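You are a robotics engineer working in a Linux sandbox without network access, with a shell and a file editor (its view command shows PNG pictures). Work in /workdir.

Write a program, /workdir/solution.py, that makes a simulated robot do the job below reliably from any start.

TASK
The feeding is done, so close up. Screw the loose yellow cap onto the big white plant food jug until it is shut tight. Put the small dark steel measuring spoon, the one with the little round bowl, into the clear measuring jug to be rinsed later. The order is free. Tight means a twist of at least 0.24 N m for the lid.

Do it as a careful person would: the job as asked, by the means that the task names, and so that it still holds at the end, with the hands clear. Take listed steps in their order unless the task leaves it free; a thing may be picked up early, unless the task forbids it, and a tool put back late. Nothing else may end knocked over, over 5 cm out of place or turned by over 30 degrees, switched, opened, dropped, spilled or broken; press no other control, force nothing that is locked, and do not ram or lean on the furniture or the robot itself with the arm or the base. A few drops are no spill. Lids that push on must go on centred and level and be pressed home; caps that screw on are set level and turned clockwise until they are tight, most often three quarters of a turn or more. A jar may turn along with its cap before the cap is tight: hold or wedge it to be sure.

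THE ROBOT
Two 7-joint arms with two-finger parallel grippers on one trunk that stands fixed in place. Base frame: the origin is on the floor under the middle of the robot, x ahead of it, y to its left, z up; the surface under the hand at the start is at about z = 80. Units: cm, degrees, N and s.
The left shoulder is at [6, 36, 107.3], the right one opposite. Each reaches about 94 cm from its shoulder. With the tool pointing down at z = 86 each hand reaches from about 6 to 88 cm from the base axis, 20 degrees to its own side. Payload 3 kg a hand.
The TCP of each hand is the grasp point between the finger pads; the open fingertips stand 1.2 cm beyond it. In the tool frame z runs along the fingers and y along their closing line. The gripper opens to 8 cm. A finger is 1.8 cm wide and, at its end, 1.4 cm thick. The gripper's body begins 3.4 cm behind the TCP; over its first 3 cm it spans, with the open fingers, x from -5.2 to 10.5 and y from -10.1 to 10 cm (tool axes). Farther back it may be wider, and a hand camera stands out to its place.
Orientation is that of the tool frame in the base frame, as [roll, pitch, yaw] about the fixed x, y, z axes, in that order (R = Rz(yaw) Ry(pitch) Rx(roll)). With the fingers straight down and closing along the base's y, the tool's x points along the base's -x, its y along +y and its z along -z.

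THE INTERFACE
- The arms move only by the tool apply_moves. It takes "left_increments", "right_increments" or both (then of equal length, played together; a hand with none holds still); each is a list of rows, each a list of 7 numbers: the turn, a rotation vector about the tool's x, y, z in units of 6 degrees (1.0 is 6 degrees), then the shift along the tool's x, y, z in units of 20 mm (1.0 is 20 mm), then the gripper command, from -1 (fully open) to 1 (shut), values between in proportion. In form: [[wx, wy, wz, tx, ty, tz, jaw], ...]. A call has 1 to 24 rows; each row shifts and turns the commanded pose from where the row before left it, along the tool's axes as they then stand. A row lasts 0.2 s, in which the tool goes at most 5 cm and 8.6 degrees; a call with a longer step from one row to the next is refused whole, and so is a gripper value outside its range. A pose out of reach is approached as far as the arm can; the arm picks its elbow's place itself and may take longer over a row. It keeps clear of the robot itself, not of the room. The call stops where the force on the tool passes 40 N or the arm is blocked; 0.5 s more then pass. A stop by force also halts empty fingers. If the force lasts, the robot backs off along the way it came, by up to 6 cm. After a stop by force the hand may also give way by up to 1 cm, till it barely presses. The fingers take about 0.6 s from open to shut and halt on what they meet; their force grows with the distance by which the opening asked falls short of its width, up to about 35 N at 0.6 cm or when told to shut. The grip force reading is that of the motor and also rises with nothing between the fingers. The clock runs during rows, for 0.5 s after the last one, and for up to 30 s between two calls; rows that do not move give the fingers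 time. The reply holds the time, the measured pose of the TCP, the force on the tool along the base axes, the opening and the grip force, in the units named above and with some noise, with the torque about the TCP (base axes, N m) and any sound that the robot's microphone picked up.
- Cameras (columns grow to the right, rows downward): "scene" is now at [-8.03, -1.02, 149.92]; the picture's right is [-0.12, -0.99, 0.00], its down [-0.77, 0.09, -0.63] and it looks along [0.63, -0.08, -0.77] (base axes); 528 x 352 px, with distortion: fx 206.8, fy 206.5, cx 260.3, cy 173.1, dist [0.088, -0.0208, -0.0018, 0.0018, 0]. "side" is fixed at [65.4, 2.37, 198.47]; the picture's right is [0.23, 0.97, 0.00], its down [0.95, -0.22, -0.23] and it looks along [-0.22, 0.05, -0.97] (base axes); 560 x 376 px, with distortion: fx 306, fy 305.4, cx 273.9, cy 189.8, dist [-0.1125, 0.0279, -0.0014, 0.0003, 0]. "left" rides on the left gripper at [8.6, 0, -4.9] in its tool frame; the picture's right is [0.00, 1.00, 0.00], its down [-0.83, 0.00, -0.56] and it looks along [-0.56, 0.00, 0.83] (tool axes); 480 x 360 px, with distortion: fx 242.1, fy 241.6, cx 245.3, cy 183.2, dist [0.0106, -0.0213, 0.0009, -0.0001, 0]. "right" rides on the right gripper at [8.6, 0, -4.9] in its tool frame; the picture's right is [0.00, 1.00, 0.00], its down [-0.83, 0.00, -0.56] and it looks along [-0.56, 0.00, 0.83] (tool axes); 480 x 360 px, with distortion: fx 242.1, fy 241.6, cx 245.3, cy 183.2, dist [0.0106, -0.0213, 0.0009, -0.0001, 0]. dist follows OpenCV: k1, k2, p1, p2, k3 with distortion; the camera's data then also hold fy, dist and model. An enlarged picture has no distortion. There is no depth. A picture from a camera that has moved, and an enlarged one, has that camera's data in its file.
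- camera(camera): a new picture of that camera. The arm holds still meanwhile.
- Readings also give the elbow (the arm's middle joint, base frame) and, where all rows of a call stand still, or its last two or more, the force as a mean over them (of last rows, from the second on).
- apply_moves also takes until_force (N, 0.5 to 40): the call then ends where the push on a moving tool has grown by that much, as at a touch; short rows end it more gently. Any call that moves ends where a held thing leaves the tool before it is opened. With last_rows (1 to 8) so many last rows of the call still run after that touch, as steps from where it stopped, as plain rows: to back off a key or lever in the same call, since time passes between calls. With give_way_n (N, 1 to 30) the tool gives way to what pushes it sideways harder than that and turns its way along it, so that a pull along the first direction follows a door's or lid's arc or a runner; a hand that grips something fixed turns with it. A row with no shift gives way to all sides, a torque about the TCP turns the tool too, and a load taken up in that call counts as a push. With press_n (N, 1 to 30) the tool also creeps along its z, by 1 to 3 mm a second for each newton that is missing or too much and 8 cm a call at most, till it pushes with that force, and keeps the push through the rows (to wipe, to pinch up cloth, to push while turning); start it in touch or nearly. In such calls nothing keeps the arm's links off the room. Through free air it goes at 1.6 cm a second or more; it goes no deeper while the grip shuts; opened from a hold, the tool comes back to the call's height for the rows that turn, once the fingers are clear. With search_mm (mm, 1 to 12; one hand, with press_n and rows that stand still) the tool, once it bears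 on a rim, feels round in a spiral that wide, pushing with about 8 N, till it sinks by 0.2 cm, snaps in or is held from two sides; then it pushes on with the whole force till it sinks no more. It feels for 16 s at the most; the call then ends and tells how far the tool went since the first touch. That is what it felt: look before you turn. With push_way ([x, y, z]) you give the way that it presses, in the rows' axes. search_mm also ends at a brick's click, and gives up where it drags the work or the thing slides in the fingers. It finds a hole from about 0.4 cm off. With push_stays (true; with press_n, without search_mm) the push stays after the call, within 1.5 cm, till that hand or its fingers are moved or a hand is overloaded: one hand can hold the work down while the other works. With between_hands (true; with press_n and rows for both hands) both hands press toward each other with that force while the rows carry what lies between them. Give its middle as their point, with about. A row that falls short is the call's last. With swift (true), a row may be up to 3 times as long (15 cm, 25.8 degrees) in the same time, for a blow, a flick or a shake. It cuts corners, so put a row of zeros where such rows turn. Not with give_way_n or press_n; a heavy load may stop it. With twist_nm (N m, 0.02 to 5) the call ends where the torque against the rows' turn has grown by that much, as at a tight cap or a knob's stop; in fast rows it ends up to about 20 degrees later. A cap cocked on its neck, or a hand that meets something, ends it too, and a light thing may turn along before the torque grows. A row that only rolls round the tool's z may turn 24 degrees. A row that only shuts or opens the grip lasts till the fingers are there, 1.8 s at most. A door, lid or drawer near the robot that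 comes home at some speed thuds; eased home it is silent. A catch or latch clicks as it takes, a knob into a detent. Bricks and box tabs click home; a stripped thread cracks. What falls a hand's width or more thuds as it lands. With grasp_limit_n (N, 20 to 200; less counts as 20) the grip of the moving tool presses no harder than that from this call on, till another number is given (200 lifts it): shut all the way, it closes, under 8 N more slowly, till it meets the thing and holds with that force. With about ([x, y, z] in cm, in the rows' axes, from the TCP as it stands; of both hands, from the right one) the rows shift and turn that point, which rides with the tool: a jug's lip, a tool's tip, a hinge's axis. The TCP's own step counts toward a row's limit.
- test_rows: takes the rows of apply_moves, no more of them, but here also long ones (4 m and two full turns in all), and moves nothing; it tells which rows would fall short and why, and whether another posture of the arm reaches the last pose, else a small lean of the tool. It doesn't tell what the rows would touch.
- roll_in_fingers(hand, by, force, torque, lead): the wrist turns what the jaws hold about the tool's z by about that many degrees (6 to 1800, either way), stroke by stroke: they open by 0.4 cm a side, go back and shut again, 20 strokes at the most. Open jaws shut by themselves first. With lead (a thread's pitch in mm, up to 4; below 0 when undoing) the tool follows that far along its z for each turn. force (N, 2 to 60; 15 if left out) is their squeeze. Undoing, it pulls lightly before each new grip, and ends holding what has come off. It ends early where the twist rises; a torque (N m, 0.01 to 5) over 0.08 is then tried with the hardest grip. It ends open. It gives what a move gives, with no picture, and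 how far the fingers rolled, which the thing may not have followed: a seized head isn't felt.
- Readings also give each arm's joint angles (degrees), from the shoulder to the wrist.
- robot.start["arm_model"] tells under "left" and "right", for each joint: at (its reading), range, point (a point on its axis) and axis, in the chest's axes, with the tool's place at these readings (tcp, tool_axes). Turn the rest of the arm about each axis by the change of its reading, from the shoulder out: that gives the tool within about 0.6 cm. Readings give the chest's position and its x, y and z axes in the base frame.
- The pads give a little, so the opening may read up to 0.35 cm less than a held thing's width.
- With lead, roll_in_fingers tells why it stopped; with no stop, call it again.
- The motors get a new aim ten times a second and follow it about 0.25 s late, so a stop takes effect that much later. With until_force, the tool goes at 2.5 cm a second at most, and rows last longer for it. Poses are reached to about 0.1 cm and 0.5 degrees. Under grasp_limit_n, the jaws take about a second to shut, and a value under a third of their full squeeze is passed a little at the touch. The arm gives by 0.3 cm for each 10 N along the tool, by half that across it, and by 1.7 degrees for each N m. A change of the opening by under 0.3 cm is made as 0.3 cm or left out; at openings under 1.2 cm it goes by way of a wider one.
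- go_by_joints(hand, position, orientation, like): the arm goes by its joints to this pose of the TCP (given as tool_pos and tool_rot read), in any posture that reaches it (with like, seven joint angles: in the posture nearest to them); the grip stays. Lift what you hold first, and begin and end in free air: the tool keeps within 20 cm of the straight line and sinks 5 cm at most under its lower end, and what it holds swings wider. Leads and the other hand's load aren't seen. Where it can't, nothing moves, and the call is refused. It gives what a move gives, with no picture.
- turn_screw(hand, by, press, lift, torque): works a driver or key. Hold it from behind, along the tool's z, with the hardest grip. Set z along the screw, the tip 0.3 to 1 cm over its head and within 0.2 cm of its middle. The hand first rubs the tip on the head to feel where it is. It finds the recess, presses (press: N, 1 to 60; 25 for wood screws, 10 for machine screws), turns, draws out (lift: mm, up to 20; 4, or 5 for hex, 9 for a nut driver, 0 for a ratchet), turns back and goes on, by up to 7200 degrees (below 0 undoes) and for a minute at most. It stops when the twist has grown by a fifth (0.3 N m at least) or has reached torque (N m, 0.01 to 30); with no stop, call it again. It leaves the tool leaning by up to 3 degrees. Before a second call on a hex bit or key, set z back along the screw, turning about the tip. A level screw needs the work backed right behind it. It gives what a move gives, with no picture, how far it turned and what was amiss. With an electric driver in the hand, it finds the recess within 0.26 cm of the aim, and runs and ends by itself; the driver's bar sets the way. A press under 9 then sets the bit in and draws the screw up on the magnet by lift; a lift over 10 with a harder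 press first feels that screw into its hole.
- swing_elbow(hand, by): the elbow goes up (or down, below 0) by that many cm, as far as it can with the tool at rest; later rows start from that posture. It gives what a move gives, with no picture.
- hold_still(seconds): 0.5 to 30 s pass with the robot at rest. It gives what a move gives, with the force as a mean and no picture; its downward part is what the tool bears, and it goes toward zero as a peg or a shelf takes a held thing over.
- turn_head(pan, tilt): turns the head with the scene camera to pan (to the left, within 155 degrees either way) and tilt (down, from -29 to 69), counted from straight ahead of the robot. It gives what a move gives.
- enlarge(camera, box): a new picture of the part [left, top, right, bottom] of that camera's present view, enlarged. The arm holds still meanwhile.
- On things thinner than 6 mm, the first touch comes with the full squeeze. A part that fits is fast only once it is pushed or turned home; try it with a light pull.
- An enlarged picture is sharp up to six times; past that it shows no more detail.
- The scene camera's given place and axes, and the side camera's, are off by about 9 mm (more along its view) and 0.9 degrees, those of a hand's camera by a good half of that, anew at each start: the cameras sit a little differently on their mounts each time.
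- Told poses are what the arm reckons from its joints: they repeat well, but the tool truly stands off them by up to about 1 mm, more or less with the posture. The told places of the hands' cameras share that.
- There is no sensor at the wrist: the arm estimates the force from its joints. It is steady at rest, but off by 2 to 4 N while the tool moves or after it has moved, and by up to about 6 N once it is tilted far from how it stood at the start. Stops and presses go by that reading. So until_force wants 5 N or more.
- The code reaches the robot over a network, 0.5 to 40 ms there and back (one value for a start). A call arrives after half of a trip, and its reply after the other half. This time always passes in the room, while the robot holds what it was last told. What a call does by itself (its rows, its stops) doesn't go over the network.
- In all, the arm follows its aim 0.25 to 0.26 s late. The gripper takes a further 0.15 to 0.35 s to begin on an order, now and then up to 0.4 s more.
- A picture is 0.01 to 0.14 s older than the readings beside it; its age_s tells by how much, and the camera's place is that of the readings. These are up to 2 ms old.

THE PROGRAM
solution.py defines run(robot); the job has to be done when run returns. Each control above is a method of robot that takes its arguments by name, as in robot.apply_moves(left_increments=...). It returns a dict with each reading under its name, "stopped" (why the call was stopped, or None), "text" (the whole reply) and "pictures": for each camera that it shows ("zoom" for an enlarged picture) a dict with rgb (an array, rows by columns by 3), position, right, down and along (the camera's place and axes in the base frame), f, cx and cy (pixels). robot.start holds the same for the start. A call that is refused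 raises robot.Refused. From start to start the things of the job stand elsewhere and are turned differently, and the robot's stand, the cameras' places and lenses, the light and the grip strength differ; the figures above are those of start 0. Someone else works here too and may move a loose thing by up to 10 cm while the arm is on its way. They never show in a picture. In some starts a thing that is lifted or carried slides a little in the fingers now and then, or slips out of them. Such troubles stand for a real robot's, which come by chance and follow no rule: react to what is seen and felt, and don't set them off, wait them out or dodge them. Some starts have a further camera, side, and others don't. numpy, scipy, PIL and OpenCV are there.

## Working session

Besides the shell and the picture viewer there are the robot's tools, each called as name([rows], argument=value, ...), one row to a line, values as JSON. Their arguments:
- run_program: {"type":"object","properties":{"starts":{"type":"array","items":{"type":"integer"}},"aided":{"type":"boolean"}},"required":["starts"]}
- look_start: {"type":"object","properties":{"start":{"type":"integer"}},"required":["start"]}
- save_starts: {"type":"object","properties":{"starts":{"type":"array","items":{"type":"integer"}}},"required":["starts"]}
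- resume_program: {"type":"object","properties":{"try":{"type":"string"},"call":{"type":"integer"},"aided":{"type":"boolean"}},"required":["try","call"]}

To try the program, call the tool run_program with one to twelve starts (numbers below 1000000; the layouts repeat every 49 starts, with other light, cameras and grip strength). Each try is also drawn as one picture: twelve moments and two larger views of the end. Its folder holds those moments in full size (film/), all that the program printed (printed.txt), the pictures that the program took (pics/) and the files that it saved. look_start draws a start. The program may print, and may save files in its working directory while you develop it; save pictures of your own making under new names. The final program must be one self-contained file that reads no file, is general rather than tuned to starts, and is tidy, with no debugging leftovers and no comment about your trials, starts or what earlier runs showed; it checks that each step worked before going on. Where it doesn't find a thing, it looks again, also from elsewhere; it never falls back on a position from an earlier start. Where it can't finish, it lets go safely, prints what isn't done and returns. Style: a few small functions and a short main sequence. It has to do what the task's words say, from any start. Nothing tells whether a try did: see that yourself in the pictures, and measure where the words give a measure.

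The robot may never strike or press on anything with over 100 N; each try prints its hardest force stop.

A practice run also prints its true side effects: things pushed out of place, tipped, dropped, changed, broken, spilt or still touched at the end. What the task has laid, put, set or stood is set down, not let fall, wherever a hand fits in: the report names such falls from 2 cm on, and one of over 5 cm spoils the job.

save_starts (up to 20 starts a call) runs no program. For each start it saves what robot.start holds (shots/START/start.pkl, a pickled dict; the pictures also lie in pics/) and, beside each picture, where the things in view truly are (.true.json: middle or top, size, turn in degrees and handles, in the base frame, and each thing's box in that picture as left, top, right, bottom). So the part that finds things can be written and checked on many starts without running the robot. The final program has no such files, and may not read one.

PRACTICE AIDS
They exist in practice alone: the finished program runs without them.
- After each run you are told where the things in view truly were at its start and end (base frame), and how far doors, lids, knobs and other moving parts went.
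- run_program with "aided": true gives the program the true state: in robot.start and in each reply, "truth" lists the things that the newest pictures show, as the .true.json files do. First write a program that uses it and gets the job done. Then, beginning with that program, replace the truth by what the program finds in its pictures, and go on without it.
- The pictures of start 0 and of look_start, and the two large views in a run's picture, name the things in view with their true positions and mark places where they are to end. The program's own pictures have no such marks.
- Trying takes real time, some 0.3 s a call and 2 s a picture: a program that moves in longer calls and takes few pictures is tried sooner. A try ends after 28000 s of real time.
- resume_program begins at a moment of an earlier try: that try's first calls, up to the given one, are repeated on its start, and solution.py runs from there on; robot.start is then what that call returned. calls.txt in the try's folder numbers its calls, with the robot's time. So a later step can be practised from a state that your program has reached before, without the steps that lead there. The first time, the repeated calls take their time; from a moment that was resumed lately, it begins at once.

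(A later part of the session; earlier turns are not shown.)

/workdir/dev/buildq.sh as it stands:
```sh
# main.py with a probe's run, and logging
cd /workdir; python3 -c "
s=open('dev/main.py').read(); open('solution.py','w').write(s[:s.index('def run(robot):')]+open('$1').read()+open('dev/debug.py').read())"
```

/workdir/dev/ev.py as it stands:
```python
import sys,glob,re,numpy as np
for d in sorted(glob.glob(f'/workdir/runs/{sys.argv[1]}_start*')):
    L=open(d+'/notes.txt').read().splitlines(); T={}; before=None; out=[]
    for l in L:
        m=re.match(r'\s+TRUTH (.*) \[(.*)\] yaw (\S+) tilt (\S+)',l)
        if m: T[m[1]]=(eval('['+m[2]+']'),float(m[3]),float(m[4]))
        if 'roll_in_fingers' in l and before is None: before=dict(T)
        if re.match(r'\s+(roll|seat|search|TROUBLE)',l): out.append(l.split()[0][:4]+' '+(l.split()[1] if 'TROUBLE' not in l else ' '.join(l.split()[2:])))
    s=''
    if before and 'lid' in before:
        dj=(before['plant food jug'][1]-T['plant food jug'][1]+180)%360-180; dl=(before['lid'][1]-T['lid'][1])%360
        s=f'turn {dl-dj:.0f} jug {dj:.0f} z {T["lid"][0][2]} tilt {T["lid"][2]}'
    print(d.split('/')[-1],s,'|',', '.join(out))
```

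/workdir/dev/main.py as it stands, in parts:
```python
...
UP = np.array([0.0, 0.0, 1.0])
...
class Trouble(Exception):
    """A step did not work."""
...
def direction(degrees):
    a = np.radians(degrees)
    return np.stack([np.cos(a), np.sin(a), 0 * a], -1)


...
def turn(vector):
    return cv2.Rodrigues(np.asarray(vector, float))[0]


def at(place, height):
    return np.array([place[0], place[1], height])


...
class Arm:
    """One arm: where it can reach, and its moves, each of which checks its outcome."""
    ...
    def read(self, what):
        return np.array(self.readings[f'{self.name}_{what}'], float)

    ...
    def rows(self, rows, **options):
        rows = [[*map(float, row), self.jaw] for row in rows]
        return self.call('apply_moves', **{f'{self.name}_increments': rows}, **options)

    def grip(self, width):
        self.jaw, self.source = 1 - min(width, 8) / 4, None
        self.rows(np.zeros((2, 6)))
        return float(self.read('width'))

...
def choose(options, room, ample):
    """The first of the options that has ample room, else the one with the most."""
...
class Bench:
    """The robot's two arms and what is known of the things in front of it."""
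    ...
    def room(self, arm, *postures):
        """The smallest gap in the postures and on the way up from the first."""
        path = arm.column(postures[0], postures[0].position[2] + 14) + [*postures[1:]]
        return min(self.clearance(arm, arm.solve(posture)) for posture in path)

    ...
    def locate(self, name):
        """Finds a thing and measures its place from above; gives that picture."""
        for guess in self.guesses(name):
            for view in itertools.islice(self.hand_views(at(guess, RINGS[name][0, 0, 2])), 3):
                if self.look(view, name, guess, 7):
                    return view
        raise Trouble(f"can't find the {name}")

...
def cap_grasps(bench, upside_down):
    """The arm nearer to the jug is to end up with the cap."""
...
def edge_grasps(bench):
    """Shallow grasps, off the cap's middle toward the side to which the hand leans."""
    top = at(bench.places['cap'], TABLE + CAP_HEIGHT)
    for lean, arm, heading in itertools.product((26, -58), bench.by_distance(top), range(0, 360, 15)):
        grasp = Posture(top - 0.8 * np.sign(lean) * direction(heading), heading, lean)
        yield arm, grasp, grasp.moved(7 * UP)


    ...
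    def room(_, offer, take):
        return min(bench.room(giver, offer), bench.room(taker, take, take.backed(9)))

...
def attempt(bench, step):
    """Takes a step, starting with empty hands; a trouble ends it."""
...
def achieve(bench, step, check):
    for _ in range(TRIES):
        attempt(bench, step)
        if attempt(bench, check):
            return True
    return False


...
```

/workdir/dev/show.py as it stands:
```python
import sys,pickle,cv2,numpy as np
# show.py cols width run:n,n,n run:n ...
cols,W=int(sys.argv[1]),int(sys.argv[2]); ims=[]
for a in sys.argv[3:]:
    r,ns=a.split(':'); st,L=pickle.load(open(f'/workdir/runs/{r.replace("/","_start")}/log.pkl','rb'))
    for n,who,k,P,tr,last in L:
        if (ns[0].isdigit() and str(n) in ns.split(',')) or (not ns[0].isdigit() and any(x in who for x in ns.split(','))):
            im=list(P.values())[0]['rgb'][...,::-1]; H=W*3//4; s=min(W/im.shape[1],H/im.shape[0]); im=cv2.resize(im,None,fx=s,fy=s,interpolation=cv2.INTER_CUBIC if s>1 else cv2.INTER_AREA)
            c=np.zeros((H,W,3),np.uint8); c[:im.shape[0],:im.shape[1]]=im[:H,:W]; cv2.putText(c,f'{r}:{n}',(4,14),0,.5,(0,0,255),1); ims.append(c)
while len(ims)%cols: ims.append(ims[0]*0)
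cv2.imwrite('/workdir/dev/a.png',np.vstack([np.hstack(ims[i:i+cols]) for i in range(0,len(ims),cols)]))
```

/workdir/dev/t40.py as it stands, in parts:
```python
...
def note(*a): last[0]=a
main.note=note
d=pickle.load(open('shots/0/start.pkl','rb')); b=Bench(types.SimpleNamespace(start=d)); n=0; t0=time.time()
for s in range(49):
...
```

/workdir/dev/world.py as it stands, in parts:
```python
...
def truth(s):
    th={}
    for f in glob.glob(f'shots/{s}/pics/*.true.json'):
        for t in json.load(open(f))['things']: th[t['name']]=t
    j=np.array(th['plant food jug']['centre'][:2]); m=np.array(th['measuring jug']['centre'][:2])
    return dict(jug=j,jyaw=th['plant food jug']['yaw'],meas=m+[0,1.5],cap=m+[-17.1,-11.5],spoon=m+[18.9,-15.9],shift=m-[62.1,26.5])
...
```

```bash
cd /workdir; grep -v "go_by\|camera\|enlarge\|turn_head\|find neck\|find jug\|find lid" runs/041_start1022/notes.txt | cut -c1-165 | sed -n 6,70p; python3 dev/ev.py 041; python3 dev/show.py 3 480 041/1022:approach
```

```text
3 apply_moves grip t=155.4 right [49.99, 9.99, 126.0] [180.0, 0.0, -133.7] w=7.99 F=[0.3, 0.5, 0.6] T=[-0.33, 0.11, -0.13]  
    find beaker [ 64.88  23.64 272.  ] 0.31 ERR [-2.22  0.54] yaw -90.0
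    find beaker [ 67.1   22.84 272.  ] 0.34 ERR [ 0.   -0.26] yaw -90.0
    TRUTH lid [53.1, -8.7, 81.1] yaw 96.0 tilt 180
    find cap [51.03 -8.59  0.  ] 0.48 ERR [-2.07  0.11] yaw 96.0
    find cap [53.38 -8.91  0.  ] 0.43 ERR [ 0.28 -0.21] yaw 96.0
    choose left [53.38 -8.11 82.2 ] 270.00 26.00 0.00 room 1.75
26 apply_moves slide<move t=201.4 left [53.27, -8.12, 89.18] [179.9, 26.0, 90.0] w=7.99 F=[0.8, 0.9, -0.4] T=[-0.22, 0.09, 0.09]  
    find cap [53.24 -8.69  0.  ] 0.53 ERR [0.14 0.01] yaw 96.0
28 apply_moves slide<touch t=206.8 left [53.27, -7.81, 82.1] [179.8, 26.0, 90.0] w=7.99 F=[0.7, 0.9, 0.5] T=[-0.01, 0.0, 0.01]  
29 apply_moves grip<take<grip_cap t=208.8 left [53.27, -7.81, 82.1] [179.9, 26.0, 90.0] w=4.62 F=[0.7, 0.9, 0.6] T=[0.0, 0.0, 0.01]  
30 apply_moves slide<move t=212.1 left [53.29, -0.89, 82.35] [-179.6, 26.0, 90.3] w=4.59 F=[1.3, 0.4, 0.1] T=[-0.09, 0.03, -0.01]  
    TRUTH lid [53.3, -1.8, 81.3] yaw 93.0 tilt 180
31 apply_moves grip<release<slide_cap_clear t=213.4 left [53.29, -0.89, 82.36] [-179.6, 26.0, 90.3] w=6.1 F=[1.2, 0.4, 0.2] T=[-0.09, 0.01, 0.0]  
32 apply_moves slide<move t=215.1 left [53.28, -0.81, 90.32] [-179.6, 26.0, 90.3] w=6.1 F=[0.2, 0.0, -0.2] T=[-0.09, -0.12, 0.05]  
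33 apply_moves grip<release<slide_cap_clear t=216.4 left [53.29, -0.83, 90.35] [-179.6, 26.0, 90.3] w=7.99 F=[0.3, 0.4, -0.2] T=[-0.14, -0.1, 0.06]  
34 apply_moves slide<move t=218.2 left [53.16, -0.76, 105.97] [-179.6, 26.0, 90.3] w=7.99 F=[0.2, -0.4, -0.6] T=[-0.09, 0.03, 0.0]  
    find cap [53.39 -1.98  0.  ] 0.48 ERR [ 0.09 -0.18] yaw 93.0
    find cap [53.38 -2.05  0.  ] 0.54 ERR [ 0.08 -0.25] yaw 93.0
    inside 0.42
    choose left [53.39 -1.98 81.6 ] -53.72 0.00 0.00 room 3.52
43 apply_moves slide<move t=238.8 left [53.41, -2.02, 88.64] [-179.9, 0.0, 126.2] w=7.99 F=[1.0, -0.5, -0.5] T=[0.04, 0.03, 0.1]  
    find cap [53.39 -1.82  0.  ] 0.55 ERR [ 0.09 -0.02] yaw 93.0
45 apply_moves slide<touch t=244.1 left [53.3, -1.86, 81.64] [-179.9, 0.0, 126.2] w=7.99 F=[0.4, 0.1, 1.1] T=[0.0, 0.06, 0.06]  
46 apply_moves grip<take<grip_cap t=246.1 left [53.3, -1.86, 81.65] [-179.9, 0.0, 126.2] w=4.74 F=[0.4, 0.0, 1.1] T=[0.01, 0.07, 0.06]  
    choose left [ 56.  10. 119.] 90.00 -90.00 0.00 room 4.20
47 apply_moves slide<move t=249.0 left [53.22, -1.82, 106.03] [-179.9, 0.0, 126.3] w=4.74 F=[1.1, -0.2, -0.4] T=[0.04, 0.18, -0.08]  
    TRUTH lid [53.2, -1.8, 105.5] yaw 93.0 tilt 180
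    TRUTH lid [56.0, 9.4, 118.9] yaw 180.0 tilt 90
50 apply_moves slide<move t=259.2 right [55.93, -0.06, 119.0] [90.0, 0.0, 180.0] w=7.99 F=[0.7, -0.9, 2.1] T=[0.03, -0.06, 0.37]  
51 apply_moves slide<move t=261.7 right [56.09, 9.09, 118.98] [90.1, 0.1, 180.0] w=7.99 F=[1.3, -0.6, 1.6] T=[0.02, -0.31, 0.32]  
52 apply_moves grip<take<hand_over t=263.7 right [56.03, 9.07, 118.98] [90.2, 0.0, -180.0] w=4.74 F=[1.2, -0.3, 1.9] T=[-0.01, -0.21, 0.18]  
53 apply_moves grip<hand_over<pick_up_cap t=265.0 left [55.97, 9.98, 118.96] [-103.2, -89.9, -167.1] w=7.99 F=[2.1, 0.2, 1.8] T=[0.11, -0.06, -0.12]  
54 apply_moves slide<move t=266.3 left [55.95, 18.99, 118.98] [-115.7, -89.9, -154.5] w=7.99 F=[1.7, -0.8, 1.0] T=[-0.12, -0.05, -0.13]  
    choose right [ 55.39 -20.09 110.8 ] 17.85 0.00 0.00 room 2.30
    TRUTH lid [55.4, -20.1, 117.7] yaw 139.0 tilt 1
57 apply_moves slide<move t=276.0 right [55.33, -19.99, 110.8] [180.0, 0.1, -162.1] w=4.74 F=[1.1, 1.1, 0.8] T=[-0.3, 0.23, 0.14]  
    TRUTH lid [55.3, -20.0, 110.5] yaw 139.0 tilt 1
58 apply_moves slide<touch t=279.7 right [55.36, -20.11, 106.67] [179.9, -0.4, -162.1] w=4.77 F=[0.0, 1.7, 1.3] T=[-0.47, 0.0, 0.14] stopped in row 16 (right hand): 
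    TRUTH lid [55.4, -20.1, 106.3] yaw 142.0 tilt 0
    seat -0.13
59 apply_moves grip<release<set_cap_on_neck t=281.0 right [55.37, -20.2, 106.65] [179.9, -0.4, -162.1] w=6.25 F=[0.0, 1.2, 1.2] T=[-0.32, 0.01, 0.11]  
60 apply_moves slide<move t=282.7 right [55.33, -20.2, 114.66] [179.9, -0.4, -162.1] w=6.25 F=[0.3, -0.5, 0.8] T=[-0.18, 0.02, 0.16]  
61 apply_moves grip<release<set_cap_on_neck t=283.8 right [55.33, -20.2, 114.65] [179.9, -0.4, -162.1] w=7.96 F=[0.4, -0.4, 0.9] T=[-0.19, 0.03, 0.16]  
    choose right [ 55.49 -20.19 110.8 ] 17.72 0.00 0.00 room 2.30
67 apply_moves slide<move t=299.2 right [55.5, -20.18, 110.78] [-179.9, 0.1, -162.3] w=7.96 F=[-1.2, 0.2, 0.7] T=[-0.26, -0.02, 0.09]  
68 apply_moves slide<touch t=302.5 right [55.49, -20.14, 106.86] [180.0, -0.3, -162.3] w=7.96 F=[0.1, 0.0, 0.5] T=[-0.35, 0.11, 0.12]  
69 roll_in_fingers tighten_cap<close_jug<attempt<achieve t=330.4 right [55.39, -20.14, 106.6] [179.7, -0.3, 166.3] w=7.22 F=[0.7, 1.3, 0.0] T=[-0.33, 0.21, 0.3] the 
    TRUTH plant food jug [55.4, -20.1, 93.4] yaw -85.0 tilt 0
    TRUTH lid [55.4, -20.1, 106.1] yaw -123.0 tilt 0
    roll 232.00 the twist at the wrist rose to the torque asked for
70 apply_moves grip<release<tighten_cap t=331.7 right [55.4, -20.14, 106.6] [179.7, -0.3, 166.3] w=7.99 F=[0.6, 1.3, 0.1] T=[-0.33, 0.2, 0.31]  
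71 apply_moves slide<move t=333.4 right [55.38, -20.14, 114.57] [179.7, -0.3, 166.2] w=7.99 F=[0.4, 0.2, 1.0] T=[-0.08, 0.11, 0.04]  
72 apply_moves grip<release<tighten_cap t=334.3 right [55.37, -20.13, 114.55] [179.7, -0.3, 166.2] w=7.99 F=[0.2, 0.1, 1.2] T=[-0.1, 0.08, 0.06]  
041_start1022 turn 263 jug 2 z 106.1 tilt 0.0 | seat -0.13, roll 232.00
```

View /workdir/runs/041_start1022/film.png

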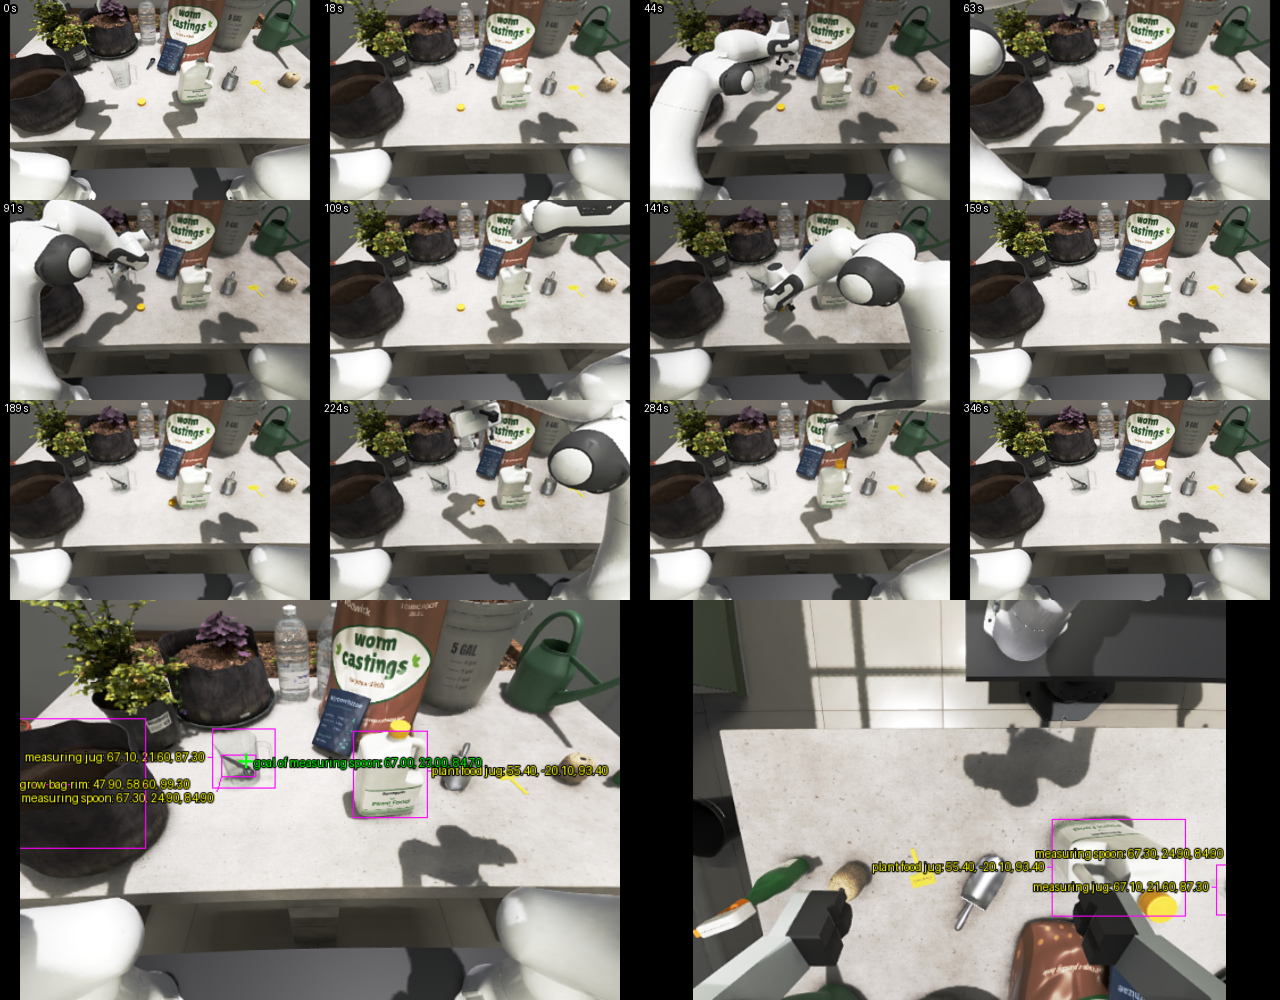

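```bash
cd /workdir; nproc; cat > dev/t51.py <<'E'
import sys,time,pickle,types; sys.path.insert(0,'dev')
import main; from main import *; import world
from multiprocessing import Pool
main.note=lambda *a:None
d=pickle.load(open('shots/0/start.pkl','rb')); b=Bench(types.SimpleNamespace(start=d))
def one(job):
    s,kind,ang=job; t=world.truth(s)
    jug=np.r_[t['jug'],t['jyaw']]; bk=np.r_[t['meas'],270]
    w=direction(ang)
    if kind=='jug':
        p=w/np.linalg.norm(w/[8.5+2.5,5.9+2.5,1],4); cap=at(jug,0)+turn(np.radians(jug[2])*UP)@p
    else: cap=at(bk,0)+7.6*w
    b.places={'jug':jug,'beaker':bk,'cap':cap}; t0=time.process_time()
    if any(b.room(*o)>1 for o in cap_grasps(b,False)): return job,'direct',time.process_time()-t0
    try: a,g,l=choose(edge_grasps(b),b.room,1.5)
    except Trouble: return job,f'NONE {cap[:2].round()}',time.process_time()-t0
    r=b.room(a,g,l); b.places['cap']=cap-7*np.sign(g.lean)*direction(g.heading)
    ok=any(b.room(*o)>1 for o in cap_grasps(b,False))
    return job,f'{g.lean} {r:.1f} {"ok" if ok else "AGAIN"}',time.process_time()-t0
jobs=[(s,k,a) for s in (1,10,20,31,42) for k in ('jug','beaker') for a in range(0,360,45)]
with Pool(4) as P: R=P.map(one,jobs,1)
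for i in range(0,len(R),8): print(R[i][0][:2],' | '.join(r[1] for r in R[i:i+8]),'max t %.0f'%max(r[2] for r in R[i:i+8]))
E
OMP_NUM_THREADS=1 timeout 560 python3 dev/t51.py
```

```text
2
(1, 'jug') NONE [ 26. -35.] | -58 0.8 ok | -58 1.2 ok | -58 0.8 ok | -58 1.2 ok | 26 1.0 ok | 26 1.4 ok | 26 1.0 ok max t 7
(1, 'beaker') 26 0.4 ok | 26 0.4 ok | NONE [57. 26.] | 26 0.4 ok | 26 0.4 ok | 26 0.4 ok | NONE [57. 10.] | 26 0.4 ok max t 4
(10, 'jug') -58 1.2 ok | -58 0.8 ok | -58 1.2 ok | 26 0.7 ok | -58 1.2 ok | -58 0.8 ok | 26 0.5 ok | -58 0.8 ok max t 6
(10, 'beaker') 26 0.4 ok | 26 0.4 ok | NONE [57. 31.] | 26 0.4 ok | 26 0.4 ok | 26 0.4 ok | NONE [57. 15.] | 26 0.4 ok max t 4
(20, 'jug') 26 0.8 ok | 26 1.0 ok | 26 1.4 ok | 26 1.0 ok | -58 1.2 ok | -58 0.7 ok | -58 1.1 ok | -58 0.7 ok max t 5
(20, 'beaker') 26 0.4 ok | 26 0.4 ok | NONE [57. 36.] | 26 0.4 ok | 26 0.4 ok | 26 0.4 ok | NONE [57. 20.] | 26 0.4 ok max t 4
(31, 'jug') 26 1.4 ok | 26 1.0 ok | 26 1.4 ok | 26 1.0 ok | -58 1.0 ok | -58 0.7 ok | -58 1.2 ok | -58 0.8 ok max t 5
(31, 'beaker') 26 0.4 ok | 26 0.4 ok | NONE [57. 31.] | 26 0.4 ok | 26 0.4 ok | 26 0.4 ok | NONE [57. 15.] | 26 0.4 ok max t 5
(42, 'jug') -58 1.2 ok | -58 0.8 ok | NONE [ 64. -19.] | -58 0.8 ok | 26 1.4 ok | 26 1.0 ok | 26 1.4 ok | 26 1.0 ok max t 5
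(42, 'beaker') 26 0.4 ok | 26 0.4 ok | NONE [67. 31.] | 26 0.4 ok | 26 0.4 ok | 26 0.4 ok | NONE [67. 15.] | 26 0.4 ok max t 4
```

```bash
cd /workdir; cat > dev/probe8.py <<'E'
TRIES = 5
_go = Arm.go
_DROPS = []


def _dropping(self, posture):
    if self.source and len(_DROPS) < 2:
        _DROPS.append(1)
        tilt, way = _RNG.uniform(8, 30), _RNG.uniform(0, 360)
        self.rows([np.r_[direction(way) * tilt / 30, 0, 0, 0]] * 5)
        note('TROUBLE', 'test', 'drop', tilt)
        source = self.source
        self.grip(float(self.read('width')) + 0.6)
        self.grip(0)
        self.source = source
        raise Trouble('dropped')
    _go(self, posture)


Arm.go = _dropping


def run(robot):
    global _RNG
    _RNG = np.random.default_rng(int(robot.start['pictures']['scene']['rgb'].sum()))
    bench = Bench(robot)
    bench.locate('beaker')
    if not achieve(bench, close_jug, jug_is_shut):
        print('Not done: the cap is not screwed tight on the plant food jug.')
    attempt(bench, Bench.park)
E
sh dev/buildq.sh dev/probe8.py
```

```text
(no output)
```

run_program(starts=[1023,1024,1025,1026,1027,1028,1029,1030,1031,1032], aided=true)

```text
start 1023: the program ran to its end; ended at 331 s after 147 calls; force stops 0; side effects: bark crumb tipped; feed jug/cap was dropped, not set down; picture: runs/042_start1023/film.png
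truly, at the start (base frame, cm): plant food jug middle [53.6, -6.7, 93.4], turned 86.0 degrees; measuring spoon middle [81.0, 10.6, 80.4], turned -25.0 degrees; measuring jug middle [62.1, 26.5, 87.3], turned -90.0 degrees; grow bag rim middle [42.9, 63.6, 99.3]
truly, at the end (base frame, cm): plant food jug middle [53.6, -6.7, 93.4], turned 86.0 degrees; measuring spoon middle [81.0, 10.6, 80.4], turned -25.0 degrees; measuring jug middle [58.1, 17.5, 87.2], turned -86.0 degrees; grow bag rim middle [42.9, 63.6, 99.3]
close_jug: dropped
close_jug: dropped
close_jug: the left hand did not get through
jug_is_shut: the thing slipped out of the fingers

start 1024: the program ran to its end; ended at 180 s after 124 calls; force stops 0; side effects: feed jug/cap is still touched; picture: runs/042_start1024/film.png
truly, at the start (base frame, cm): plant food jug middle [41.5, -11.9, 93.4], turned -42.0 degrees; measuring spoon middle [76.0, 5.6, 80.4], turned -25.0 degrees; measuring jug middle [57.1, 21.5, 87.3], turned -90.0 degrees
truly, at the end (base frame, cm): plant food jug middle [41.5, -11.9, 93.4], turned -42.0 degrees; measuring spoon middle [76.0, 5.6, 80.4], turned -25.0 degrees; measuring jug middle [57.1, 21.5, 87.3], turned -90.0 degrees; grow bag rim middle [37.9, 58.6, 99.3]
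close_jug: dropped
close_jug: it found no way there; nothing moved
close_jug: it found no way there; nothing moved
close_jug: it found no way there; nothing moved
close_jug: it found no way there; nothing moved
Not done: the cap is not screwed tight on the plant food jug.

start 1025: the program ran to its end; ended at 274 s after 124 calls; force stops 0; side effects: feed jug/cap was dropped, not set down; picture: runs/042_start1025/film.png
truly, at the start (base frame, cm): plant food jug middle [43.0, -23.4, 93.4], turned 97.0 degrees; measuring spoon middle [76.0, 0.6, 80.4], turned -25.0 degrees; measuring jug middle [57.1, 16.5, 87.3], turned -90.0 degrees
truly, at the end (base frame, cm): plant food jug middle [43.0, -23.4, 93.4], turned 97.0 degrees; measuring spoon middle [76.0, 0.6, 80.4], turned -25.0 degrees; measuring jug middle [57.1, 16.5, 87.3], turned -90.0 degrees; grow bag rim middle [37.9, 53.6, 99.3]
close_jug: dropped
close_jug: the hand met something above the cap
close_jug: dropped
close_jug: the hand met something above the cap
close_jug: it found no way there; nothing moved
Not done: the cap is not screwed tight on the plant food jug.

start 1026: the program ran to its end; ended at 308 s after 143 calls; force stops 0; side effects: feed jug/cap was dropped, not set down; picture: runs/042_start1026/film.png
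truly, at the start (base frame, cm): plant food jug middle [49.2, -16.8, 93.4], turned -9.0 degrees; measuring spoon middle [81.0, -9.4, 80.4], turned -25.0 degrees; measuring jug middle [62.1, 6.5, 87.3], turned -90.0 degrees
truly, at the end (base frame, cm): plant food jug middle [49.2, -16.9, 93.4], turned -11.0 degrees; measuring spoon middle [81.0, -9.4, 80.4], turned -25.0 degrees; measuring jug middle [62.1, 6.5, 87.3], turned -90.0 degrees; grow bag rim middle [42.9, 43.6, 99.3]
close_jug: dropped
close_jug: it found no way there; nothing moved
close_jug: dropped

start 1027: the program ran to its end; ended at 306 s after 139 calls; force stops 0; side effects: feed jug/cap was dropped, not set down; picture: runs/042_start1027/film.png
truly, at the start (base frame, cm): plant food jug middle [49.5, -14.2, 93.4], turned 68.0 degrees; measuring spoon middle [81.0, 10.6, 80.4], turned -25.0 degrees; measuring jug middle [62.1, 26.5, 87.3], turned -90.0 degrees
truly, at the end (base frame, cm): plant food jug middle [49.5, -14.2, 93.4], turned 64.0 degrees; measuring spoon middle [81.0, 10.6, 80.4], turned -25.0 degrees; measuring jug middle [62.1, 26.5, 87.3], turned -90.0 degrees; grow bag rim middle [42.9, 63.6, 99.3]
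close_jug: the thing slipped out of the fingers
close_jug: dropped
close_jug: dropped

start 1028: the program ran to its end; ended at 245 s after 104 calls; force stops 0; side effects: none; picture: runs/042_start1028/film.png
truly, at the start (base frame, cm): plant food jug middle [56.8, -23.5, 93.4], turned -93.0 degrees; measuring spoon middle [81.0, -19.4, 80.4], turned -25.0 degrees; measuring jug middle [62.1, -3.5, 87.3], turned -90.0 degrees; grow bag rim middle [42.9, 33.6, 99.3]
truly, at the end (base frame, cm): plant food jug middle [56.8, -23.5, 93.4], turned -94.0 degrees; measuring spoon middle [81.0, -19.4, 80.4], turned -25.0 degrees; measuring jug middle [62.1, -3.5, 87.3], turned -90.0 degrees; grow bag rim middle [42.9, 33.6, 99.3]; lid middle [56.8, -23.5, 106.1], turned 18.0 degrees
close_jug: dropped
close_jug: the thing slipped out of the fingers

start 1029: the program ran to its end; ended at 350 s after 176 calls; force stops 0; side effects: feed jug/cap is still touched; feed jug/cap was dropped, not set down; picture: runs/042_start1029/film.png
truly, at the start (base frame, cm): plant food jug middle [34.2, 1.6, 93.4], turned -97.0 degrees; measuring spoon middle [81.0, 10.6, 80.4], turned -25.0 degrees; measuring jug middle [62.1, 26.5, 87.3], turned -90.0 degrees
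truly, at the end (base frame, cm): plant food jug middle [34.2, 1.6, 93.4], turned -97.0 degrees; measuring spoon middle [81.0, 10.6, 80.4], turned -25.0 degrees; measuring jug middle [62.1, 26.5, 87.3], turned -90.0 degrees; grow bag rim middle [42.9, 63.6, 99.3]
close_jug: dropped
close_jug: dropped
close_jug: the cap is not where it was
close_jug: the cap is not where it was
close_jug: the cap is not where it was
Not done: the cap is not screwed tight on the plant food jug.

start 1030: the program ran to its end; ended at 319 s after 180 calls; force stops 0; side effects: feed jug/cap is still touched; picture: runs/042_start1030/film.png
truly, at the start (base frame, cm): plant food jug middle [30.1, -25.0, 93.4], turned -112.0 degrees; measuring spoon middle [76.0, 0.6, 80.4], turned -25.0 degrees; measuring jug middle [57.1, 16.5, 87.3], turned -90.0 degrees; sack top middle [95.4, -29.5, 113.2]
truly, at the end (base frame, cm): plant food jug middle [30.1, -25.0, 93.4], turned -112.0 degrees; measuring spoon middle [76.0, 0.6, 80.4], turned -25.0 degrees; measuring jug middle [57.1, 16.5, 87.3], turned -90.0 degrees; grow bag rim middle [37.9, 53.6, 99.3]
close_jug: dropped
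close_jug: the cap is not where it was
close_jug: the cap is not where it was
close_jug: the cap is not where it was
close_jug: the cap is not where it was
Not done: the cap is not screwed tight on the plant food jug.

start 1031: the program ran to its end; ended at 300 s after 130 calls; force stops 0; side effects: feed jug/cap was dropped, not set down; picture: runs/042_start1031/film.png
truly, at the start (base frame, cm): plant food jug middle [51.3, -26.7, 93.4], turned 113.0 degrees; measuring spoon middle [81.0, 5.6, 80.4], turned -25.0 degrees; measuring jug middle [62.1, 21.5, 87.3], turned -90.0 degrees
truly, at the end (base frame, cm): plant food jug middle [51.3, -26.7, 93.4], turned 112.0 degrees; measuring spoon middle [81.0, 5.6, 80.4], turned -25.0 degrees; measuring jug middle [62.1, 21.6, 87.3], turned -90.0 degrees; grow bag rim middle [42.9, 58.6, 99.3]; lid middle [51.3, -26.7, 106.1], turned 177.0 degrees
close_jug: dropped
close_jug: dropped

start 1032: the program ran to its end; ended at 326 s after 164 calls; force stops 0; side effects: feed jug/cap was dropped, not set down; picture: runs/042_start1032/film.png
truly, at the start (base frame, cm): plant food jug middle [27.0, -0.5, 93.4], turned 169.0 degrees; measuring spoon middle [76.0, 10.6, 80.4], turned -25.0 degrees; measuring jug middle [57.1, 26.5, 87.3], turned -90.0 degrees; grow bag rim middle [37.9, 63.6, 99.3]
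truly, at the end (base frame, cm): plant food jug middle [27.0, -0.5, 93.4], turned 169.0 degrees; measuring spoon middle [76.0, 10.6, 80.4], turned -25.0 degrees; measuring jug middle [57.1, 26.5, 87.3], turned -90.0 degrees; grow bag rim middle [37.9, 63.6, 99.3]
close_jug: dropped
close_jug: dropped
close_jug: it found no way there; nothing moved
close_jug: it found no way there; nothing moved
close_jug: it found no way there; nothing moved
Not done: the cap is not screwed tight on the plant food jug.
```

```bash
cd /workdir; for s in 1023 1024 1025 1026 1029 1030 1032; do echo == $s; grep "TRUTH lid\|TRUTH measuring jug\|TROUBLE\|REFUSED\|choose\|inside" runs/042_start$s/notes.txt | sed 's/go_by_joints REFUSED it found no way there; nothing moved/REF/; s/\([0-9]\.[0-9]\)[0-9]\{3,\}/\1/g; s/call<go<cross<//' | awk '/test drop/{f=1} f' | grep -v "110.8 \]\|, 11[0-9]\.[0-9]\] yaw" | cut -c1-235 | head -15; done
```

```text
== 1023
    TROUBLE test drop 18.98
    TROUBLE close_jug dropped
    inside 0.54
    choose left [85.27 32.94 81.6 ] -2.20 0.00 0.00 room 5.50
    TRUTH lid [85.1, 33.0, 81.1] yaw -166.0 tilt 180
    choose left [ 40.  10. 119.] 90.00 -90.00 0.00 room 8.87
    TRUTH lid [82.5, 33.2, 105.2] yaw -166.0 tilt 180
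    TRUTH lid [82.6, 33.0, 105.3] yaw -165.0 tilt 151
    TROUBLE test drop 28.94
    TRUTH lid [72.8, 30.8, 82.3] yaw 87.0 tilt 145
    TRUTH lid [70.8, 27.2, 81.1] yaw 107.0 tilt 180
    TROUBLE close_jug dropped
    choose left [71.6  26.82 82.2 ] 150.00 26.00 0.00 room 1.18
    TRUTH measuring jug [58.1, 17.5, 87.2] yaw -86.0 tilt 0
    TRUTH lid [71.0, 27.6, 81.1] yaw 106.0 tilt 180
== 1024
    TROUBLE test drop 26.91
    TROUBLE close_jug dropped
77 REF {'hand': 'right', 'position': [-2.0, 10.2, 120.0], 'orientation': [180.0, 7.0e-15, -136.8], 'like': [99.7, -16.5, 0.0, 117.5, 0.0, 78.9, 56.6]}call<go<_dropping<cross<travel<hand_views<cap_is_upside_down{'left_joint angles': [-1
    TROUBLE close_jug it found no way there; nothing moved
82 REF {'hand': 'right', 'position': [13.2, 23.7, 119.9], 'orientation': [180.0, -26.0, -96.8], 'like': [83.1, 34.1, -0.0, 47.7, 0.0, 124.1, -0.0]}call<go<_dropping<cross<travel<hand_views<locate{'left_joint angles': [-19.9, -21.4, 0.2
    TROUBLE close_jug it found no way there; nothing moved
    choose right [12.96 24.51 81.6 ] 83.44 0.00 0.00 room 5.49
103 REF {'hand': 'right', 'position': [12.9, 24.5, 105.9], 'orientation': [-180.0, 7.0e-15, -96.5], 'like': [83.4, 11.0, -0.0, 105.9, 0.0, 63.0, -0.0]}call<go<_dropping<cross<travel<approach<grip_cap{'left_joint angles': [-21.1, -21.6,
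    TROUBLE close_jug it found no way there; nothing moved
    choose right [12.97 24.47 81.6 ] 53.43 0.00 0.00 room 5.49
124 REF {'hand': 'right', 'position': [12.9, 24.4, 105.9], 'orientation': [-180.0, 7.0e-15, -126.5], 'like': [83.4, 10.9, -0.0, 105.9, 0.0, 63.0, 29.9]}call<go<_dropping<cross<travel<approach<grip_cap{'left_joint angles': [-22.0, -21.4
    TROUBLE close_jug it found no way there; nothing moved
== 1025
    TROUBLE test drop 18.85
    TRUTH lid [54.2, -7.2, 83.2] yaw -112.0 tilt 69
    TRUTH lid [58.6, -10.3, 81.1] yaw -167.0 tilt 180
    TROUBLE close_jug dropped
    inside 0.40
    choose right [ 59.05 -10.61  81.6 ] 175.57 10.00 0.00 room 2.17
    TROUBLE close_jug the hand met something above the cap
    inside 0.38
    choose right [ 58.95 -10.63  81.6 ] -139.41 10.00 0.00 room 2.34
    choose right [ 56. -10. 119.] -90.00 -80.00 0.00 room 10.99
    TRUTH lid [58.5, -10.2, 105.5] yaw -166.0 tilt 179
    TRUTH lid [58.5, -10.2, 105.5] yaw -168.0 tilt 171
    TROUBLE test drop 8.78
    TRUTH lid [58.1, -9.2, 81.1] yaw -168.0 tilt 180
    TROUBLE close_jug dropped
== 1026
    TROUBLE test drop 24.87
    TROUBLE close_jug dropped
    TRUTH lid [24.9, 29.6, 81.1] yaw 151.0 tilt 180
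    inside 0.41
    choose right [25.05 29.36 81.6 ] 73.75 0.00 0.00 room 5.50
60 REF {'hand': 'right', 'position': [25.0, 29.3, 105.9], 'orientation': [-180.0, 7.0e-15, -106.2], 'like': [73.7, 24.1, -0.0, 86.8, 0.0, 68.9, -0.0]}call<go<_dropping<cross<travel<approach<grip_cap{'left_joint angles': [-20.3, -21.5, 
    TROUBLE close_jug it found no way there; nothing moved
    inside 0.40
    choose right [25.07 29.19 81.6 ] 43.70 0.00 0.00 room 5.50
    choose right [ 40.  10. 119.] -90.00 -90.00 0.00 room 8.96
    TRUTH lid [24.8, 29.7, 105.4] yaw 150.0 tilt 180
    TRUTH lid [25.0, 29.7, 105.3] yaw 150.0 tilt 169
    TROUBLE test drop 10.92
    TRUTH lid [25.6, 18.5, 81.2] yaw 149.0 tilt 179
    TROUBLE close_jug dropped
== 1029
    TROUBLE test drop 11.02
    TRUTH lid [39.2, 14.8, 81.6] yaw -97.0 tilt 6
    TRUTH lid [39.2, 14.8, 81.1] yaw -97.0 tilt 0
    TROUBLE close_jug dropped
    inside 0.02
    choose left [38.93 14.77 81.6 ] 57.18 -50.00 0.00 room 1.78
    TROUBLE test drop 27.98
    TROUBLE close_jug dropped
    choose right [11.76 10.98 81.6 ] 83.01 0.00 0.00 room 5.50
    TRUTH lid [11.8, 10.1, 75.1] yaw -45.0 tilt 180
    TROUBLE close_jug the cap is not where it was
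    choose right [11.48 11.05 81.6 ] 53.36 0.00 0.00 room 5.50
    TROUBLE close_jug the cap is not where it was
    choose right [11.5  11.11 81.6 ] 113.34 0.00 0.00 room 5.50
    TROUBLE close_jug the cap is not where it was
== 1030
    TROUBLE test drop 16.77
    TRUTH lid [17.6, -2.9, 81.3] yaw -53.0 tilt 153
    TROUBLE close_jug dropped
    TRUTH lid [13.3, -3.0, 75.1] yaw -132.0 tilt 0
    choose left [13.87 -3.61 81.6 ] -78.75 0.00 0.00 room 5.50
    TROUBLE close_jug the cap is not where it was
    choose left [13.7  -4.13 81.6 ] -109.13 0.00 0.00 room 5.50
    TROUBLE close_jug the cap is not where it was
    choose left [13.69 -4.08 81.6 ] -49.13 0.00 0.00 room 5.50
    TROUBLE close_jug the cap is not where it was
    choose left [13.74 -4.06 81.6 ] -139.05 0.00 0.00 room 5.50
    TROUBLE close_jug the cap is not where it was
== 1032
    TROUBLE test drop 25.21
    TRUTH lid [47.6, 16.0, 83.7] yaw 41.0 tilt 39
    TRUTH lid [37.4, 24.6, 81.1] yaw -6.0 tilt 180
    TROUBLE close_jug dropped
    inside 0.56
    choose left [37.38 24.14 81.6 ] -20.69 0.00 0.00 room 5.49
    choose left [ 40.  10. 119.] 90.00 -90.00 0.00 room 5.81
    TRUTH lid [37.3, 24.6, 105.5] yaw -6.0 tilt 180
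    TRUTH lid [37.5, 24.7, 105.5] yaw -8.0 tilt 160
    TROUBLE test drop 19.26
    TRUTH lid [33.7, 37.4, 81.1] yaw 38.0 tilt 179
    TROUBLE close_jug dropped
    inside 0.59
    choose right [33.93 36.97 81.6 ] 69.05 0.00 0.00 room 3.36
    choose right [ 40.  10. 119.] -90.00 -90.00 0.00 room 9.00
```

```bash
cd /workdir; for s in 1025 1032; do echo == $s; grep -B3 "REFUSED" runs/042_start$s/notes.txt | sed 's/go_by_joints REFUSED it found no way there; nothing moved/REF/; s/\([0-9]\.[0-9]\)[0-9]\{3,\}/\1/g; s/call<go<_dropping<cross<//' | cut -c1-400 | head -5; done; echo == 1023; grep -A22 "choose left \[71.6" runs/042_start1023/notes.txt | cut -c1-200 | grep -v "camera\|go_by"; grep -B4 "met something" runs/042_start1025/notes.txt | cut -c1-170 | grep touch; python3 dev/show.py 4 400 042/1025:approach 042/1030:approach
```

```text
== 1025
    choose right [ 56. -10. 119.] -90.00 -80.00 0.00 room 10.98
114 apply_moves slide<move t=249.4 right [58.38, -9.19, 106.03] [179.9, 10.0, 41.8] w=4.71 F=[-1.7, 2.5, 1.5] T=[-0.18, -0.1, 0.02]  
    TRUTH lid [58.3, -9.2, 105.6] yaw -168.0 tilt 180
115 REF {'hand': 'right', 'position': [56.0, -10.0, 119.0], 'orientation': [-179.9, -80.0, 89.9], 'like': [13.5, -4.7, -4.8, 125.5, 85.3, 77.2, 60.4]}hand_over<pick_up_cap<close_jug{'left_joint angles': [-20.2, -21.3, 0.4, 97.0, -8.0, 123.0, -23.3], 'right_joint angles': [23.5, 13.2, 4.8, 101.2, -3.6, 75.4, -192.3]}
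== 1032
    choose right [ 40.  10. 119.] -90.00 -90.00 0.00 room 9.00
102 apply_moves slide<move t=185.7 right [32.8, 34.98, 105.96] [180.0, -0.4, -110.9] w=4.64 F=[-0.3, -0.1, -0.6] T=[-0.04, 0.05, -0.12]  
    TRUTH lid [32.8, 35.0, 105.3] yaw 38.0 tilt 180
103 REF {'hand': 'right', 'position': [40.0, 10.0, 119.0], 'orientation': [-180.0, -89.9, 90.0], 'like': [43.5, -12.7, -0.8, 137.1, 117.3, 55.9, 46.9]}hand_over<pick_up_cap<close_jug{'left_joint angles': [-19.1, -21.3, -0.4, 97.0, -8.1, 123.0, -22.8], 'right_joint angles': [69.4, 44.4, -0.2, 53.9, 0.1, 82.0, 0.2]}
--
== 1023
    choose left [71.6  26.82 82.2 ] 150.00 26.00 0.00 room 1.18
89 apply_moves slide<move t=168.2 left [71.56, 26.76, 89.29] [179.9, 26.0, -29.9] w=7.99 F=[-1.4, 1.1, 1.0] T=[-0.14, 0.03, 0.26]  
    find cap [70.68 27.41  0.  ] 0.57 ERR [-0.12  0.21] yaw 107.0
91 apply_moves slide<touch t=173.7 left [71.5, 27.16, 82.18] [-179.6, 26.3, -30.2] w=7.99 F=[-0.9, -0.2, 2.4] T=[0.03, 0.01, 0.28]  
92 apply_moves grip<take<grip_cap t=175.5 left [71.52, 27.18, 82.19] [-179.6, 26.3, -30.2] w=4.67 F=[-0.9, -0.2, 2.5] T=[0.04, 0.02, 0.27]  
    TRUTH measuring jug [58.1, 17.5, 87.2] yaw -86.0 tilt 0
    TRUTH lid [71.0, 27.6, 81.1] yaw 106.0 tilt 180
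93 apply_moves slide<move t=178.7 left [76.34, 24.04, 82.35] [-180.0, 25.8, -29.9] w=4.67 F=[-0.3, 0.1, 1.3] T=[0.06, 0.16, 0.09]  
    TRUTH lid [75.8, 24.4, 81.3] yaw 106.0 tilt 179
    TROUBLE close_jug the left hand did not get through
94 apply_moves grip<let_go<attempt t=179.6 left [76.37, 24.06, 82.38] [180.0, 25.7, -29.9] w=4.67 F=[-0.1, 0.4, 0.7] T=[-0.01, 0.18, 0.12]  
    choose left [71.37 22.01 82.2 ] 150.00 26.00 0.00 room 2.62
95 apply_moves slide<move t=181.2 left [75.89, 24.18, 93.05] [180.0, 25.6, -29.9] w=1.4 F=[0.8, -0.9, 1.2] T=[0.16, 0.33, 0.18] stopped in row 5 (left hand): the held thing left the tool; the commande
    TRUTH lid [75.9, 24.4, 81.1] yaw 95.0 tilt 180
    TROUBLE jug_is_shut the thing slipped out of the fingers
96 apply_moves grip<let_go<attempt t=182.2 left [75.9, 24.15, 93.08] [180.0, 25.5, -29.9] w=0.0 F=[1.0, -0.7, 1.7] T=[0.08, 0.36, 0.21]  
97 apply_moves grip<release<let_go t=183.5 left [75.9, 24.15, 93.07] [180.0, 25.5, -29.9] w=1.51 F=[1.0, -0.7, 1.5] T=[0.08, 0.36, 0.2]  
98 apply_moves slide<move t=185.3 left [74.56, 24.4, 101.03] [180.0, 25.5, -29.9] w=1.51 F=[-1.3, 0.0, -0.2] T=[-0.04, 0.05, 0.17]  
99 apply_moves grip<release<let_go t=187.2 left [74.55, 24.45, 101.07] [180.0, 25.5, -29.9] w=7.97 F=[-1.6, -0.4, 0.8] T=[-0.06, -0.04, 0.11]  
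100 apply_moves slide<move t=188.4 left [73.28, 24.72, 106.03] [180.0, 25.4, -29.9] w=7.97 F=[0.0, -0.8, 0.9] T=[0.04, 0.19, 0.27]  
62 apply_moves slide<touch t=114.2 right [58.8, -10.41, 84.18] [180.0, 9.9, -4.4] w=8.0 F=[-1.2, 2.3, 0.3] T=[-0.05, 0.0, 0.13] stopped in row 18 (right hand): the force 
98 apply_moves slide<touch t=205.6 right [58.34, -9.09, 82.73] [179.9, 9.4, -3.3] w=8.0 F=[0.5, 1.6, 1.7] T=[0.0, 0.16, 0.11] stopped in row 23 (right hand): the force on
```

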